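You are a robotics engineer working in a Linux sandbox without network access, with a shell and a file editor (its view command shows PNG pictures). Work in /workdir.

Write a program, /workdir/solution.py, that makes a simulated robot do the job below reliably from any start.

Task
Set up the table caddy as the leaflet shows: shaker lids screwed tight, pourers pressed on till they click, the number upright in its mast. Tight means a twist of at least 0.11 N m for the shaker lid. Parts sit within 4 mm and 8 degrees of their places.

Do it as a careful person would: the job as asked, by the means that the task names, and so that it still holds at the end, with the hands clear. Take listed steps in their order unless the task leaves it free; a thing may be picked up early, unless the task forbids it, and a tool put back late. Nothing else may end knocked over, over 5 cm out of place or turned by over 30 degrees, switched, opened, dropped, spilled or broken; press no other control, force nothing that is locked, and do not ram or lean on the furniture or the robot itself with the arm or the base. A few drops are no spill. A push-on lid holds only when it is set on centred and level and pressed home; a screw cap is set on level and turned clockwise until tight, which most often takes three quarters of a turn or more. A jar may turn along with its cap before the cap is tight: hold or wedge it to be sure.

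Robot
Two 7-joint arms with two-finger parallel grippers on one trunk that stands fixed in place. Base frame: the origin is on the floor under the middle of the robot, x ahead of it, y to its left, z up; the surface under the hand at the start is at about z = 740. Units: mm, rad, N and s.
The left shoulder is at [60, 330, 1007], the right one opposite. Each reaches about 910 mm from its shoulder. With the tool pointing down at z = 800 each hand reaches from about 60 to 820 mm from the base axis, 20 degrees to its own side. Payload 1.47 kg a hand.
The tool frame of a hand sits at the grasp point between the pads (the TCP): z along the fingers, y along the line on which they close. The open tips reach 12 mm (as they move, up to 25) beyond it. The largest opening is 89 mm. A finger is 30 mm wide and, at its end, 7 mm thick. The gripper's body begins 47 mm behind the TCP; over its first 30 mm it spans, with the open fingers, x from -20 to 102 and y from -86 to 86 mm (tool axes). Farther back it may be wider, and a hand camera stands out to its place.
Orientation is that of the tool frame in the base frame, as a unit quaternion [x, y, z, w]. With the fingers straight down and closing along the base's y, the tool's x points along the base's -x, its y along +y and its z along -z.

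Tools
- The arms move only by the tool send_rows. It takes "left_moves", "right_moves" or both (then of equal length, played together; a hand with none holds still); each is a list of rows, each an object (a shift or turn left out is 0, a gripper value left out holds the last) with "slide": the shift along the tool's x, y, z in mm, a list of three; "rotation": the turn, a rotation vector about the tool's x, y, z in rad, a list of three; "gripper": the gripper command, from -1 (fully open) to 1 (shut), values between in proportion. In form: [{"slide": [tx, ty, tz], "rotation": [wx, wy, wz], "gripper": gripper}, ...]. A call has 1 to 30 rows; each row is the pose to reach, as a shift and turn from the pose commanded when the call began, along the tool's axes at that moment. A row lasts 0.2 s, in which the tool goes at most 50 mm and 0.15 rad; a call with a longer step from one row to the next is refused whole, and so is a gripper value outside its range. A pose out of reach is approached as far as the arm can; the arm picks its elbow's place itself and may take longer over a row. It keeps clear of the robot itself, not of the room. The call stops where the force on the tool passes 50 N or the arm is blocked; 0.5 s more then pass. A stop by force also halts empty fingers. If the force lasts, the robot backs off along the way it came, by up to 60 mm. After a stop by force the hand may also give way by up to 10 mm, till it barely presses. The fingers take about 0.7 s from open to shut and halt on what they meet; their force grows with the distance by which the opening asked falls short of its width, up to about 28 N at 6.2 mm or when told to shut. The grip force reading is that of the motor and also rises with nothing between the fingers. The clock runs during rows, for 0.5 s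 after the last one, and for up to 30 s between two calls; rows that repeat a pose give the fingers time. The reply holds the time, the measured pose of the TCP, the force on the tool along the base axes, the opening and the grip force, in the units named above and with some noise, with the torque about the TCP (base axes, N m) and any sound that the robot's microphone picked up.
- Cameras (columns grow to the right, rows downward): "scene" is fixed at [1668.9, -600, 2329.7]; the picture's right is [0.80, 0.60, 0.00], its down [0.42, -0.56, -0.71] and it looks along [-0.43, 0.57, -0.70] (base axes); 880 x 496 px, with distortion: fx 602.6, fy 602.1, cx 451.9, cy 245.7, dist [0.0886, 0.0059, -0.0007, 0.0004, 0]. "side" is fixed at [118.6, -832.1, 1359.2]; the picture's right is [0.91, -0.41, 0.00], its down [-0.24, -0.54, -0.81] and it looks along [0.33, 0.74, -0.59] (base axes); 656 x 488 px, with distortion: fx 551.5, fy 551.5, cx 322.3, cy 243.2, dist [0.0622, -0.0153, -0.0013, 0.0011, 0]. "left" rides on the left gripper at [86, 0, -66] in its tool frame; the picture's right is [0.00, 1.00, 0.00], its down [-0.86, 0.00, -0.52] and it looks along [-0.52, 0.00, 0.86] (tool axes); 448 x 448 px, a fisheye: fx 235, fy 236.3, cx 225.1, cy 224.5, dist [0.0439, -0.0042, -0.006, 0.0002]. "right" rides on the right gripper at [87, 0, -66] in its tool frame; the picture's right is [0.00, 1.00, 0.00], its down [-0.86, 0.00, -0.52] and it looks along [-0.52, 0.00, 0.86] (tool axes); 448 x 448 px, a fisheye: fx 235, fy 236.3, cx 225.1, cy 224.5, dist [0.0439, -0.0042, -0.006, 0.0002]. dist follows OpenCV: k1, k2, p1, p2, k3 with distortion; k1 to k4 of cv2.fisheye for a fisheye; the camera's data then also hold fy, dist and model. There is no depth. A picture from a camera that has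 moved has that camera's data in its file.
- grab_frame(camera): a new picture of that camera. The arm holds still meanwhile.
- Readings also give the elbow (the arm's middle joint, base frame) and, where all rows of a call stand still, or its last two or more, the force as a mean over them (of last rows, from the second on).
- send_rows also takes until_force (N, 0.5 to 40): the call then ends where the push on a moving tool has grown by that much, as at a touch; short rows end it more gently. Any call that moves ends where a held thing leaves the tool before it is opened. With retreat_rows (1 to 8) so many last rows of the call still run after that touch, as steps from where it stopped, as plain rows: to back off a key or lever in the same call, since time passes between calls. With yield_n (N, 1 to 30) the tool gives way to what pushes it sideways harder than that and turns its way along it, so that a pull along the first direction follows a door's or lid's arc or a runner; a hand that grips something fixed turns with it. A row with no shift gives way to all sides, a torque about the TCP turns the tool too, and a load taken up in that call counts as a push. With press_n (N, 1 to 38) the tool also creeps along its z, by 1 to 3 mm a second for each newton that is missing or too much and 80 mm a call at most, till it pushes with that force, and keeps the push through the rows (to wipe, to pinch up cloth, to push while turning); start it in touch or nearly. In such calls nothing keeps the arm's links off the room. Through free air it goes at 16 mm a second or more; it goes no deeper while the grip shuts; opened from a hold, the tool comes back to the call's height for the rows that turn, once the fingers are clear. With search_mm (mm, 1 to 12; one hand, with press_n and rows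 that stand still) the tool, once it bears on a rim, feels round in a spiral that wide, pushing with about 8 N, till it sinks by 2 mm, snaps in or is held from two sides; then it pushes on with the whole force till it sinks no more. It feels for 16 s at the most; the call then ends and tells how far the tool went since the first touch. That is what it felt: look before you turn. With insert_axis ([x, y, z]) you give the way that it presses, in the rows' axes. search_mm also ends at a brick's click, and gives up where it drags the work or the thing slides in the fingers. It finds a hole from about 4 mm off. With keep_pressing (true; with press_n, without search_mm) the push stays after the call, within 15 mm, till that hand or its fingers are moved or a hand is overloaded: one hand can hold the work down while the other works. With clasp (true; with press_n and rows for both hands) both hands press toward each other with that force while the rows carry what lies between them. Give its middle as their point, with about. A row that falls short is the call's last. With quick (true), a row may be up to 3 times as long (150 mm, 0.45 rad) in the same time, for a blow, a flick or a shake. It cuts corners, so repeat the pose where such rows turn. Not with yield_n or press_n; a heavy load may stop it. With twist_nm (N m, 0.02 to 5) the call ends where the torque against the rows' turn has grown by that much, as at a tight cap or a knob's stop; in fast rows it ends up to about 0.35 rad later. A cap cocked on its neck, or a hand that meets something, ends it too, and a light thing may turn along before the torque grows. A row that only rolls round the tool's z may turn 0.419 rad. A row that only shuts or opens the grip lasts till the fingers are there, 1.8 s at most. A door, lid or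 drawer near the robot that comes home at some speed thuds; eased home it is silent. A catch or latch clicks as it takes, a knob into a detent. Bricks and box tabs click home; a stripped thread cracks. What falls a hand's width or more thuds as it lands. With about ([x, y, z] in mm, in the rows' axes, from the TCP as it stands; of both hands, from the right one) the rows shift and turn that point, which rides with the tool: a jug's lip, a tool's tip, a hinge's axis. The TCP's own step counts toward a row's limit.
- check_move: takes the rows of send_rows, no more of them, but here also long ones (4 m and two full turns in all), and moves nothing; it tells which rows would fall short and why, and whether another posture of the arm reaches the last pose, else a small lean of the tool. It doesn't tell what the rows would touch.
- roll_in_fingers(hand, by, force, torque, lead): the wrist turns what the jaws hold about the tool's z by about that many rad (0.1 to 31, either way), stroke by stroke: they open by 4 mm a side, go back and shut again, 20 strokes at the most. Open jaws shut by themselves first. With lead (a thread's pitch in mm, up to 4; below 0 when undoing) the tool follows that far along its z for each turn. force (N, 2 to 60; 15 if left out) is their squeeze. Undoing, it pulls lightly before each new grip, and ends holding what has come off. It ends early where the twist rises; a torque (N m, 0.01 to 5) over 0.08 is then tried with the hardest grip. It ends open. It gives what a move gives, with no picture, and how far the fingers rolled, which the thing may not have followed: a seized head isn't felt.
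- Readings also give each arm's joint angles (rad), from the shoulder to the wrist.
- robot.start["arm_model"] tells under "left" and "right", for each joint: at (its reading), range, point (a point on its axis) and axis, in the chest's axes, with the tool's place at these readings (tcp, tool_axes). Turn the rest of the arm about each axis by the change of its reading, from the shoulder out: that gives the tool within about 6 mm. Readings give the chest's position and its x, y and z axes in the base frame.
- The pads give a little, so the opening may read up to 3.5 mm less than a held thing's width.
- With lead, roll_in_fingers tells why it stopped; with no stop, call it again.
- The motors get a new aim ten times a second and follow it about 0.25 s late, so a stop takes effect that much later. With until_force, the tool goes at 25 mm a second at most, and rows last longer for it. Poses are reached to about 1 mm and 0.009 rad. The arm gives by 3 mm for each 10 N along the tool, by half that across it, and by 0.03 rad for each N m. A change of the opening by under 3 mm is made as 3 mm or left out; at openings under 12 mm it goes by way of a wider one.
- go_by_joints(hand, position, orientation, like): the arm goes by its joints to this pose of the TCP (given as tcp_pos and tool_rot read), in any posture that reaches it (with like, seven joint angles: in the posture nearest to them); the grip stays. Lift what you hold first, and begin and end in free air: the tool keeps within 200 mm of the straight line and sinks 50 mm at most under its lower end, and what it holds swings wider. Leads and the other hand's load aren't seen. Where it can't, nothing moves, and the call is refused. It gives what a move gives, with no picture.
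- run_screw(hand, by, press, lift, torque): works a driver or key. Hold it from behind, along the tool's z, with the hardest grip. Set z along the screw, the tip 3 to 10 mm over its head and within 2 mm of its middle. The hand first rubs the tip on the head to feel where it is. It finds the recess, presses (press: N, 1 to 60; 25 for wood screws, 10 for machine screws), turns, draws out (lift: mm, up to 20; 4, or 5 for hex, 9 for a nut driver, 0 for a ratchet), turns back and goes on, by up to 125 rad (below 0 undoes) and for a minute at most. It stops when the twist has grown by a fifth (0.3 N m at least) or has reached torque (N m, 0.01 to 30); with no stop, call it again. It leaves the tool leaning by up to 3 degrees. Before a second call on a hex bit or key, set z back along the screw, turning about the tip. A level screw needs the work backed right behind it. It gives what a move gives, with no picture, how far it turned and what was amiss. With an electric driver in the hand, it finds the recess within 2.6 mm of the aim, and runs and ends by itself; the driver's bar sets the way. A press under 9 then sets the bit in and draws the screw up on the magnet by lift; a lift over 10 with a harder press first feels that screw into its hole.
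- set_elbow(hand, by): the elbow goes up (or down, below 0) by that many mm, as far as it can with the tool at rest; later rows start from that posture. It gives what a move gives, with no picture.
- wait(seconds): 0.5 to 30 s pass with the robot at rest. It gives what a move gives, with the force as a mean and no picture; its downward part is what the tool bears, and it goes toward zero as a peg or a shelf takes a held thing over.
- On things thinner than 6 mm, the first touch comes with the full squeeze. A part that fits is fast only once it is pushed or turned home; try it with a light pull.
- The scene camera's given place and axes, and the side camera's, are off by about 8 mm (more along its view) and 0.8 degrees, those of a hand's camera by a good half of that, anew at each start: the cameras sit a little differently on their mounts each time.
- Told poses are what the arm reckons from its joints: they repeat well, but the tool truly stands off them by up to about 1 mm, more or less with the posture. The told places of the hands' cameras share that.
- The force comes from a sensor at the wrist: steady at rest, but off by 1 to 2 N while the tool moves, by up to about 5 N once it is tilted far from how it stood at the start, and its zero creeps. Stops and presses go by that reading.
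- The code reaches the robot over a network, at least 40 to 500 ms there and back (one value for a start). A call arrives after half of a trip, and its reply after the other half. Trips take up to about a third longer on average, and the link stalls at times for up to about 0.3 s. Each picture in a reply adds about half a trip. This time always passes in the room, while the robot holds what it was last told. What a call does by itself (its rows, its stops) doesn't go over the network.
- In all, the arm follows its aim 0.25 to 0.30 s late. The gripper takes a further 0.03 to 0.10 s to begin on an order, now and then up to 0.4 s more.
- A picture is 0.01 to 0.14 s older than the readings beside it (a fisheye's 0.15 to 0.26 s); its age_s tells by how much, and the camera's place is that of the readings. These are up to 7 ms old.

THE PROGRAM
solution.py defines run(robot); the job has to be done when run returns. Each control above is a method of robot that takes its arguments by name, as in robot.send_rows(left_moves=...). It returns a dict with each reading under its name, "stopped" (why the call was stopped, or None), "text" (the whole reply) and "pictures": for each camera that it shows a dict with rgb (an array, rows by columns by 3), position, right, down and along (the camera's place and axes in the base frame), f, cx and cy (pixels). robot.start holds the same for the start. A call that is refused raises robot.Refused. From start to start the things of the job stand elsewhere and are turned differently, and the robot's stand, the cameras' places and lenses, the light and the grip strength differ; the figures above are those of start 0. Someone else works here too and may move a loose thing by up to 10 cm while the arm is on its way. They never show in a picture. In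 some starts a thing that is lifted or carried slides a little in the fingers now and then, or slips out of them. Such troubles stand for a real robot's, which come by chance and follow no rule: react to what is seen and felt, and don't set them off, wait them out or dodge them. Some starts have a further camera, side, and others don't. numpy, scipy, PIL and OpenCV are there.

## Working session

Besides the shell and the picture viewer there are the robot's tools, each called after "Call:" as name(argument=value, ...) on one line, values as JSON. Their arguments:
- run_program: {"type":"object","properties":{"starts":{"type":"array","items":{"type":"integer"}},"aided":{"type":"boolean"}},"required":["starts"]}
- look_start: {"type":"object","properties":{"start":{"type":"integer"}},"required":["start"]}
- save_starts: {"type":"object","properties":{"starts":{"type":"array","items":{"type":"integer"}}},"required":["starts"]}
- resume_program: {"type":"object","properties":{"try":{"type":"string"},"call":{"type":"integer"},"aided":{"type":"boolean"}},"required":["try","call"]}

Start 0 reads:
clock: 0.0
left_tcp_pos: [462.0, -26.1, 995.5]
left_tool_rot: [0.0, 1.0, 0.0, 0.0]
left_ft_force: [0.0, 0.0, 0.0]
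left_wrist_torque: [0.0, 0.0, 0.0]
left_grip_width: 88.8
left_grip_force: 0.0
left_joint angles: [0.667, 0.209, 0.065, 1.7, -0.016, 1.232, -2.405]
left_elbow: [146.1, 258.2, 1283.2]
right_tcp_pos: [377.0, -349.7, 1091.1]
right_tool_rot: [0.001, 1.0, 0.0, -0.001]
right_ft_force: [0.0, 0.0, 0.0]
right_wrist_torque: [0.0, 0.0, 0.0]
right_grip_width: 88.8
right_grip_force: 0.1
right_joint angles: [-0.99, -0.719, 0.611, 2.159, 0.387, 1.604, 2.651]
right_elbow: [-3.1, -179.1, 1256.2]
chest position: [-0.0, -0.1, 1007.0]
chest axes: [[1.0, 0.0, 0.0], [0.0, 1.0, 0.0], [0.0, 0.0, 1.0]]
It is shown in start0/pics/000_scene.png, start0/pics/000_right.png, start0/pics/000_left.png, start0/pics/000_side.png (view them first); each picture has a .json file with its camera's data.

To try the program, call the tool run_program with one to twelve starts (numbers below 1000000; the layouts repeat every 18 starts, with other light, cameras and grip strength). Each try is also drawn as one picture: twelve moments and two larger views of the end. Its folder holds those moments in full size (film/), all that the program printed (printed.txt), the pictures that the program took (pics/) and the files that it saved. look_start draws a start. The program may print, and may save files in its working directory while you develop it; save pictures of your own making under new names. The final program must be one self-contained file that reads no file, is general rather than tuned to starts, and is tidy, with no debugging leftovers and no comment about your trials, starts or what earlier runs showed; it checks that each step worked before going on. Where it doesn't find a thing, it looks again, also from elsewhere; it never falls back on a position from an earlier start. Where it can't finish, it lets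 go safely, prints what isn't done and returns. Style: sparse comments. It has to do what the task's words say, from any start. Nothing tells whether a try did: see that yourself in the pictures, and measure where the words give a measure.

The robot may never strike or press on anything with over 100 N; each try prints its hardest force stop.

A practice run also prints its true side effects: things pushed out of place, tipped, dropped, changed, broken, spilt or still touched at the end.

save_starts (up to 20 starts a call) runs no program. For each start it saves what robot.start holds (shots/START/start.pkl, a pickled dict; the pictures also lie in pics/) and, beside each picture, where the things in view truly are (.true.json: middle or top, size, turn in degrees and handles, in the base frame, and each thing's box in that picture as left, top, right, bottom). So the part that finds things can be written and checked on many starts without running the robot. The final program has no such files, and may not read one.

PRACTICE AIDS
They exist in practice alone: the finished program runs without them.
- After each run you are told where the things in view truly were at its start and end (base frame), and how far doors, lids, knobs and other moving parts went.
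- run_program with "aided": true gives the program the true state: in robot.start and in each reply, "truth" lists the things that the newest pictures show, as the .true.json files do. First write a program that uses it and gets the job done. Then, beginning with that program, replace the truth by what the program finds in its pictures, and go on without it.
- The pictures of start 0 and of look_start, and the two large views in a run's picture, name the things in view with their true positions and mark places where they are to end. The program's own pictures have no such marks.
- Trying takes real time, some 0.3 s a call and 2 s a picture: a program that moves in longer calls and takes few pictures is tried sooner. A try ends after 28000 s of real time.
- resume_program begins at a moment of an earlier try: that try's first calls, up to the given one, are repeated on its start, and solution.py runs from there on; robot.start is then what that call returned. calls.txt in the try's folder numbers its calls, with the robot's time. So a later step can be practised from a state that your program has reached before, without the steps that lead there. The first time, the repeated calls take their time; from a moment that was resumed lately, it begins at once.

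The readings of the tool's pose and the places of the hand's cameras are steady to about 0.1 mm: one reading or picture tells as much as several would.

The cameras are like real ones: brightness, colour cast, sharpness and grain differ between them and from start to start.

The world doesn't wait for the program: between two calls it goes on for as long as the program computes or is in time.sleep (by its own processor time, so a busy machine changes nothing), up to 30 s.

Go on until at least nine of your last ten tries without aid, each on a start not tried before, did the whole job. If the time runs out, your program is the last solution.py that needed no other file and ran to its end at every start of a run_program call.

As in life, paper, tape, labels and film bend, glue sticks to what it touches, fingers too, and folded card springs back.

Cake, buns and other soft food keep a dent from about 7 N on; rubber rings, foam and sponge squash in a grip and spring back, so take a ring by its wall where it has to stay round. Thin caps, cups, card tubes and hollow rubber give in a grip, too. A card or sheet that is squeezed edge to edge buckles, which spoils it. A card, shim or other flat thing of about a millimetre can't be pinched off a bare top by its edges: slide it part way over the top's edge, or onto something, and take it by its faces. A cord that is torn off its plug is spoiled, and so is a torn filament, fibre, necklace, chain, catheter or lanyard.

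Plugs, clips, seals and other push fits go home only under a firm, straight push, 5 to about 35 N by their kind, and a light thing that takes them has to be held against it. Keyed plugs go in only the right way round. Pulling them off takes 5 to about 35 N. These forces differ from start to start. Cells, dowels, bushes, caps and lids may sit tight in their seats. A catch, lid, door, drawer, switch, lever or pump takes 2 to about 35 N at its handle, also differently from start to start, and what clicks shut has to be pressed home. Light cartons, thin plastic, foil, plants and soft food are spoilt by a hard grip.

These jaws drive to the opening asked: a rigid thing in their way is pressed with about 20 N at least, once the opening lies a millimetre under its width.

```bash
cd /workdir; ls -laR . | head -50; cat start0/pics/*.json; nproc; free -g; python3 -c "import numpy, scipy, cv2, PIL; print(numpy.__version__, scipy.__version__, cv2.__version__, PIL.__version__)"; python3 --version; pip list 2>/dev/null
```

```text
.:
total 16
drwxr-xr-x  4 agent agent 4096 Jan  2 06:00 .
drwxr-xr-x 22 root  root  4096 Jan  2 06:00 ..
drwxr-xr-x  2 agent agent 4096 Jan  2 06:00 pics
drwxr-xr-x  3 agent agent 4096 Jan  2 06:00 start0

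./pics:
total 8
drwxr-xr-x 2 agent agent 4096 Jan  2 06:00 .
drwxr-xr-x 4 agent agent 4096 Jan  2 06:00 ..

./start0:
total 12
drwxr-xr-x 3 agent agent 4096 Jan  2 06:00 .
drwxr-xr-x 4 agent agent 4096 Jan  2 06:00 ..
drwxr-xr-x 2 agent agent 4096 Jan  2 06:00 pics

./start0/pics:
total 1684
drwxr-xr-x 2 agent agent   4096 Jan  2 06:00 .
drwxr-xr-x 3 agent agent   4096 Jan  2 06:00 ..
-rw-r--r-- 1 agent agent    267 Jan  1  1970 000_left.json
-rw-r--r-- 1 agent agent 312737 Jan  1  1970 000_left.png
-rw-r--r-- 1 agent agent    270 Jan  1  1970 000_right.json
-rw-r--r-- 1 agent agent 293522 Jan  1  1970 000_right.png
-rw-r--r-- 1 agent agent    274 Jan  1  1970 000_scene.json
-rw-r--r-- 1 agent agent 616307 Jan  1  1970 000_scene.png
-rw-r--r-- 1 agent agent    276 Jan  1  1970 000_side.json
-rw-r--r-- 1 agent agent 467971 Jan  1  1970 000_side.png
{"position": [375.6, -24.7, 1062.0], "right": [-0.0008, 1.0, 0.0013], "down": [0.8557, -0.0, 0.5173], "along": [0.5173, 0.0015, -0.8557], "f": 235.0, "cx": 225.1, "cy": 224.5, "fy": 236.3, "dist": [0.0439, -0.0042, -0.006, 0.0002], "model": "fisheye", "age_s": 0.188}{"position": [289.6, -350.1, 1156.4], "right": [0.0012, 1.0, 0.0015], "down": [0.8564, -0.0018, 0.5162], "along": [0.5162, 0.0006, -0.8564], "f": 235.0, "cx": 225.1, "cy": 224.5, "fy": 236.3, "dist": [0.0439, -0.0042, -0.006, 0.0002], "model": "fisheye", "age_s": 0.219}{"position": [1668.9, -600.0, 2329.7], "right": [0.7971, 0.6039, 0.0], "down": [0.4228, -0.5581, -0.714], "along": [-0.4311, 0.5691, -0.7002], "f": 602.6, "cx": 451.9, "cy": 245.7, "fy": 602.1, "dist": [0.0886, 0.0059, -0.0007, 0.0004, 0], "model": "radial", "age_s": 0.047}{"position": [118.6, -832.1, 1359.2], "right": [0.9136, -0.4066, 0.0], "down": [-0.2406, -0.5406, -0.8062], "along": [0.3278, 0.7365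, -0.5917], "f": 551.5, "cx": 322.3, "cy": 243.2, "fy": 551.5, "dist": [0.0622, -0.0153, -0.0013, 0.0011, 0], "model": "radial", "age_s": 0.019}2
               total        used        free      shared  buff/cache   available
Mem:               3           0           3           0           0           3
Swap:              0           0           0
2.3.5 1.16.1 4.12.0 12.3.0
Python 3.13.15
```

View /workdir/start0/pics/000_scene.png

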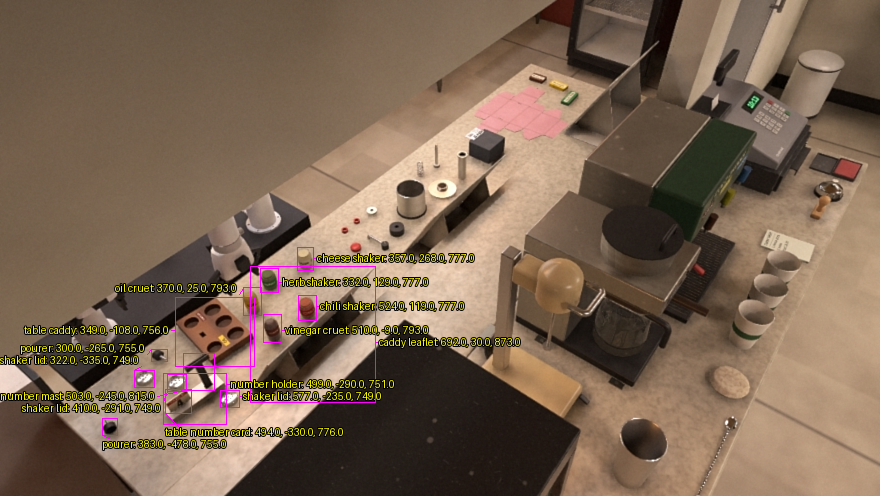

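View /workdir/start0/pics/000_right.png

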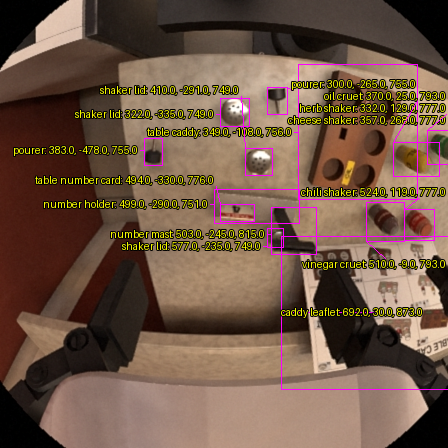

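View /workdir/start0/pics/000_left.png

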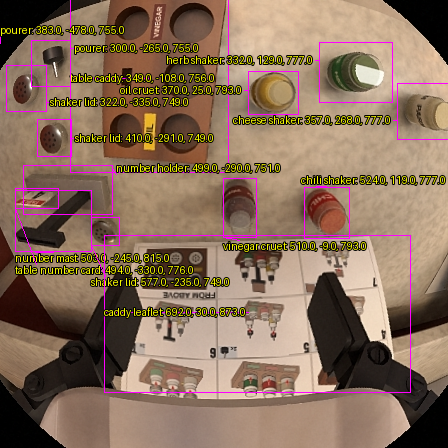

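View /workdir/start0/pics/000_side.png

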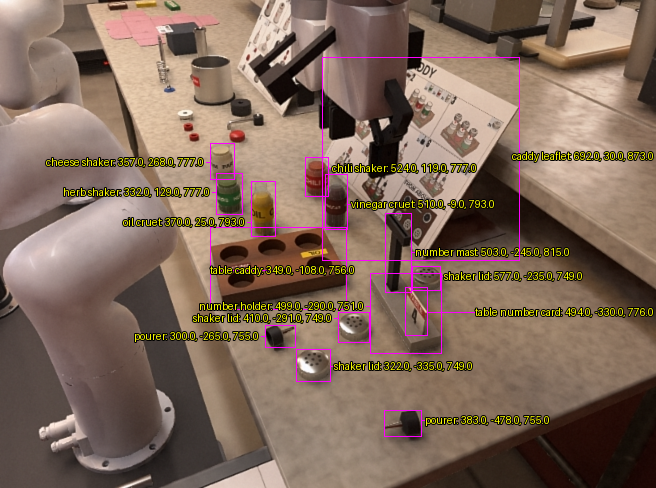

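Call:
save_starts(starts=[0,1,2,3,4,5,6,7,8,9,10,11,12,13,14,15,16,17])

```text
shots/0: start.pkl, pics/000_scene.true.json, pics/000_right.true.json, pics/000_left.true.json, pics/000_side.true.json
shots/1: start.pkl, pics/000_scene.true.json, pics/000_right.true.json, pics/000_left.true.json, pics/000_side.true.json
shots/2: start.pkl, pics/000_scene.true.json, pics/000_right.true.json, pics/000_left.true.json, pics/000_side.true.json
shots/3: start.pkl, pics/000_scene.true.json, pics/000_right.true.json, pics/000_left.true.json, pics/000_side.true.json
shots/4: start.pkl, pics/000_scene.true.json, pics/000_right.true.json, pics/000_left.true.json, pics/000_side.true.json
shots/5: start.pkl, pics/000_scene.true.json, pics/000_right.true.json, pics/000_left.true.json, pics/000_side.true.json
shots/6: start.pkl, pics/000_scene.true.json, pics/000_right.true.json, pics/000_left.true.json, pics/000_side.true.json
shots/7: start.pkl, pics/000_scene.true.json, pics/000_right.true.json, pics/000_left.true.json, pics/000_side.true.json
shots/8: start.pkl, pics/000_scene.true.json, pics/000_right.true.json, pics/000_left.true.json, pics/000_side.true.json
shots/9: start.pkl, pics/000_scene.true.json, pics/000_right.true.json, pics/000_left.true.json, pics/000_side.true.json
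shots/10: start.pkl, pics/000_scene.true.json, pics/000_right.true.json, pics/000_left.true.json, pics/000_side.true.json
shots/11: start.pkl, pics/000_scene.true.json, pics/000_right.true.json, pics/000_left.true.json, pics/000_side.true.json
shots/12: start.pkl, pics/000_scene.true.json, pics/000_right.true.json, pics/000_left.true.json, pics/000_side.true.json
shots/13: start.pkl, pics/000_scene.true.json, pics/000_right.true.json, pics/000_left.true.json, pics/000_side.true.json
shots/14: start.pkl, pics/000_scene.true.json, pics/000_right.true.json, pics/000_left.true.json, pics/000_side.true.json
shots/15: start.pkl, pics/000_scene.true.json, pics/000_right.true.json, pics/000_left.true.json, pics/000_side.true.json
shots/16: start.pkl, pics/000_scene.true.json, pics/000_right.true.json, pics/000_left.true.json, pics/000_side.true.json
shots/17: start.pkl, pics/000_scene.true.json, pics/000_right.true.json, pics/000_left.true.json, pics/000_side.true.json
```

```bash
cd /workdir; ls -R shots/0 shots/1; cat shots/0/pics/000_scene.true.json; echo; python3 -c "
import pickle
d=pickle.load(open('shots/0/start.pkl','rb'))
for k,v in d.items():
    if k=='pictures':
        for c,p in v.items(): print(c,{a:(b if a!='rgb' else b.shape) for a,b in p.items()})
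    else: print(k,repr(v))
"
```

```text
shots/0:
pics
start.pkl

shots/0/pics:
000_left.json
000_left.png
000_left.true.json
000_right.json
000_right.png
000_right.true.json
000_scene.json
000_scene.png
000_scene.true.json
000_side.json
000_side.png
000_side.true.json

shots/1:
pics
start.pkl

shots/1/pics:
000_left.json
000_left.png
000_left.true.json
000_right.json
000_right.png
000_right.true.json
000_scene.json
000_scene.png
000_scene.true.json
000_side.json
000_side.png
000_side.true.json
{"time_s": 0.0, "things": [{"name": "table caddy", "centre": [349.0, -108.0, 756.0], "size": [210.0, 140.0, 32.0], "yaw": 173.0, "tilt": 0, "foot_top_z": [740.0, 772.0], "box": [175, 297, 254, 366]}, {"name": "cheese shaker", "centre": [357.0, 268.0, 777.0], "size": [48.0, 48.0, 74.0], "yaw": 34.0, "tilt": 0, "foot_top_z": [740.0, 814.0], "box": [297, 247, 313, 270]}, {"name": "chili shaker", "centre": [524.0, 119.0, 777.0], "size": [48.0, 48.0, 74.0], "yaw": 66.0, "tilt": 0, "foot_top_z": [740.0, 814.0], "box": [298, 295, 316, 320]}, {"name": "herb shaker", "centre": [332.0, 129.0, 777.0], "size": [48.0, 48.0, 74.0], "yaw": -65.0, "tilt": 0, "foot_top_z": [740.0, 814.0], "box": [260, 268, 278, 292]}, {"name": "oil cruet", "centre": [370.0, 25.0, 793.0], "size": [42.0, 42.0, 107.0], "yaw": 67.0, "tilt": 0, "foot_top_z": [740.0, 847.0], "box": [243, 287, 261, 315]}, {"name": "vinegar cruet", "centre": [510.0, -9.0, 793.0], "size": [42.0, 42.0, 107.0], "yaw": -47.0, "tilt": 0, "foot_top_z": [740.0, 847.0], "box": [263, 314, 281, 342]}, {"name": "number mast", "centre": [503.0, -245.0, 815.0], "size": [68.0, 12.0, 141.0], "yaw": -96.0, "tilt": 0, "foot_top_z": [745.0, 886.0], "box": [183, 353, 214, 390]}, {"name": "table number card", "centre": [494.0, -330.0, 776.0], "size": [60.0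, 3.0, 62.0], "yaw": -96.0, "tilt": 0, "foot_top_z": [745.0, 807.0], "box": [165, 389, 191, 413]}, {"name": "shaker lid", "centre": [322.0, -335.0, 749.0], "size": [47.0, 47.0, 18.0], "yaw": -35.0, "tilt": 0, "foot_top_z": [740.0, 758.0], "box": [134, 370, 154, 387]}, {"name": "shaker lid", "centre": [577.0, -235.0, 749.0], "size": [47.0, 47.0, 18.0], "yaw": 84.0, "tilt": 0, "foot_top_z": [740.0, 758.0], "box": [220, 390, 239, 407]}, {"name": "shaker lid", "centre": [410.0, -291.0, 749.0], "size": [47.0, 47.0, 18.0], "yaw": -101.0, "tilt": 0, "foot_top_z": [740.0, 758.0], "box": [167, 374, 186, 391]}, {"name": "pourer", "centre": [300.0, -265.0, 755.0], "size": [30.0, 30.0, 42.0], "yaw": 7.0, "tilt": 90, "foot_top_z": [740.0, 770.0], "box": [151, 349, 167, 361]}, {"name": "pourer", "centre": [383.0, -478.0, 755.0], "size": [30.0, 30.0, 42.0], "yaw": 168.0, "tilt": 90, "foot_top_z": [740.0, 770.0], "box": [102, 418, 117, 435]}, {"name": "caddy leaflet", "centre": [692.0, 30.0, 873.0], "size": [420.0, 193.0, 265.0], "yaw": -88.0, "tilt": 0, "foot_top_z": [740.0, 1005.0], "box": [250, 266, 375, 402]}, {"name": "number holder", "centre": [499.0, -290.0, 751.0], "size": [160.0, 50.0, 22.0], "yaw": -96.0, "tilt": 0, "foot_top_z": [740.0, 762.0], "box": [163, 373, 226, 424]}]}
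stopped None
text 'clock: 0.0\nleft_tcp_pos: [462.0, -26.1, 995.5]\nleft_tool_rot: [0.0, 1.0, 0.0, 0.0]\nleft_ft_force: [0.0, 0.0, 0.0]\nleft_wrist_torque: [0.0, 0.0, 0.0]\nleft_grip_width: 88.8\nleft_grip_force: 0.0\nleft_joint angles: [0.667, 0.209, 0.065, 1.7, -0.016, 1.232, -2.405]\nleft_elbow: [146.1, 258.2, 1283.2]\nright_tcp_pos: [377.0, -349.7, 1091.1]\nright_tool_rot: [0.001, 1.0, 0.0, -0.001]\nright_ft_force: [0.0, 0.0, 0.0]\nright_wrist_torque: [0.0, 0.0, 0.0]\nright_grip_width: 88.8\nright_grip_force: 0.1\nright_joint angles: [-0.99, -0.719, 0.611, 2.159, 0.387, 1.604, 2.651]\nright_elbow: [-3.1, -179.1, 1256.2]\nchest position: [-0.0, -0.1, 1007.0]\nchest axes: [[1.0, 0.0, 0.0], [0.0, 1.0, 0.0], [0.0, 0.0, 1.0]]'
clock 0.0
left_tcp_pos [462.0, -26.1, 995.5]
left_tool_rot [0.0, 1.0, 0.0, 0.0]
left_ft_force [0.0, 0.0, 0.0]
left_wrist_torque [0.0, 0.0, 0.0]
left_grip_width 88.8
left_grip_force 0.0
left_joint angles [0.667, 0.209, 0.065, 1.7, -0.016, 1.232, -2.405]
left_elbow [146.1, 258.2, 1283.2]
right_tcp_pos [377.0, -349.7, 1091.1]
right_tool_rot [0.001, 1.0, 0.0, -0.001]
right_ft_force [0.0, 0.0, 0.0]
right_wrist_torque [0.0, 0.0, 0.0]
right_grip_width 88.8
right_grip_force 0.1
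right_joint angles [-0.99, -0.719, 0.611, 2.159, 0.387, 1.604, 2.651]
right_elbow [-3.1, -179.1, 1256.2]
chest position [-0.0, -0.1, 1007.0]
chest axes [[1.0, 0.0, 0.0], [0.0, 1.0, 0.0], [0.0, 0.0, 1.0]]
scene {'position': array([1668.9, -600. , 2329.7]), 'right': array([0.7971, 0.6039, 0.    ]), 'down': array([ 0.4228, -0.5581, -0.714 ]), 'along': array([-0.4311,  0.5691, -0.7002]), 'f': 602.6, 'cx': 451.9, 'cy': 245.7, 'fy': 602.1, 'dist': array([ 0.0886,  0.0059, -0.0007,  0.0004,  0.    ]), 'model': 'radial', 'age_s': 0.047, 'rgb': (496, 880, 3)}
right {'position': array([ 289.6, -350.1, 1156.4]), 'right': array([0.0012, 1.    , 0.0015]), 'down': array([ 0.8564, -0.0018,  0.5162]), 'along': array([ 5.162e-01,  6.000e-04, -8.564e-01]), 'f': 235.0, 'cx': 225.1, 'cy': 224.5, 'fy': 236.3, 'dist': array([ 0.0439, -0.0042, -0.006 ,  0.0002]), 'model': 'fisheye', 'age_s': 0.219, 'rgb': (448, 448, 3)}
left {'position': array([ 375.6,  -24.7, 1062. ]), 'right': array([-8.0e-04,  1.0e+00,  1.3e-03]), 'down': array([ 0.8557, -0.    ,  0.5173]), 'along': array([ 0.5173,  0.0015, -0.8557]), 'f': 235.0, 'cx': 225.1, 'cy': 224.5, 'fy': 236.3, 'dist': array([ 0.0439, -0.0042, -0.006 ,  0.0002]), 'model': 'fisheye', 'age_s': 0.188, 'rgb': (448, 448, 3)}
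side {'position': array([ 118.6, -832.1, 1359.2]), 'right': array([ 0.9136, -0.4066,  0.    ]), 'down': array([-0.2406, -0.5406, -0.8062]), 'along': array([ 0.3278,  0.7365, -0.5917]), 'f': 551.5, 'cx': 322.3, 'cy': 243.2, 'fy': 551.5, 'dist': array([ 0.0622, -0.0153, -0.0013,  0.0011,  0.    ]), 'model': 'radial', 'age_s': 0.019, 'rgb': (488, 656, 3)}
arm_model {'left': {'at': [0.66654, 0.21014, 0.06545, 1.69908, -0.01484, 1.2329, -2.40576], 'range': [[-3.05433, 3.05433], [-2.02458, 2.05949], [-3.05433, 3.05433], [-0.05236, 3.15905], [-3.05433, 3.05433], [-1.65806, 3.10669], [-3.05433, 3.05433]], 'point': [[60.0, 330.0, 0.0], [60.0, 330.0, 0.0], [108.0, 292.2, 286.6], [146.2, 257.8, 275.6], [405.6, 24.7, 235.2], [405.6, 24.7, 235.2], [462.0, -26.3, 138.2]], 'axis': [[0.0, 0.0, -1.0], [0.6183, 0.7859, 0.0], [-0.1639, 0.129, -0.978], [0.6672, 0.7448, -0.0136], [-0.6997, 0.6329, 0.3316], [0.6709, 0.7415, 0.0004], [-0.0001, -0.0004, 1.0]], 'slides': [False, False, False, False, False, False, False], 'tcp': [462.0, -26.2, -11.6], 'tool_axes': [[-1.0, -0.0003, -0.0001], [-0.0003, 1.0, 0.0004], [0.0001, 0.0004, -1.0]]}, 'right': {'at': [-0.9889, -0.71942, 0.61017, 2.15967, 0.38746, 1.60361, 2.65098], 'range': [[-3.05433, 3.05433], [-2.02458, 2.05949], [-3.05433, 3.05433], [-0.05236, 3.15905], [-3.05433, 3.05433], [-1.65806, 3.10669], [-3.05433, 3.05433]], 'point': [[60.0, -330.0, 0.0], [60.0, -330.0, 0.0], [-46.1, -168.7, 220.4], [-3.2, -179.2, 248.7], [310.4, -314.0, 331.2], [310.4, -314.0, 331.2], [377.3, -349.8, 234.0]], 'axis': [[0.0, 0.0, 1.0], [0.8354, 0.5497, 0.0], [-0.3622, 0.5505, 0.7522], [0.4477, 0.8106, -0.3776], [0.881, -0.4721, 0.0312], [0.4723, 0.8814, 0.0001], [-0.0014, 0.0009, -1.0]], 'slides': [False, False, False, False, False, False, False], 'tcp': [377.1,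 -349.7, 84.2], 'tool_axes': [[-1.0, 0.0013, 0.0014], [0.0013, 1.0, 0.0009], [-0.0014, 0.0009, -1.0]]}}
```

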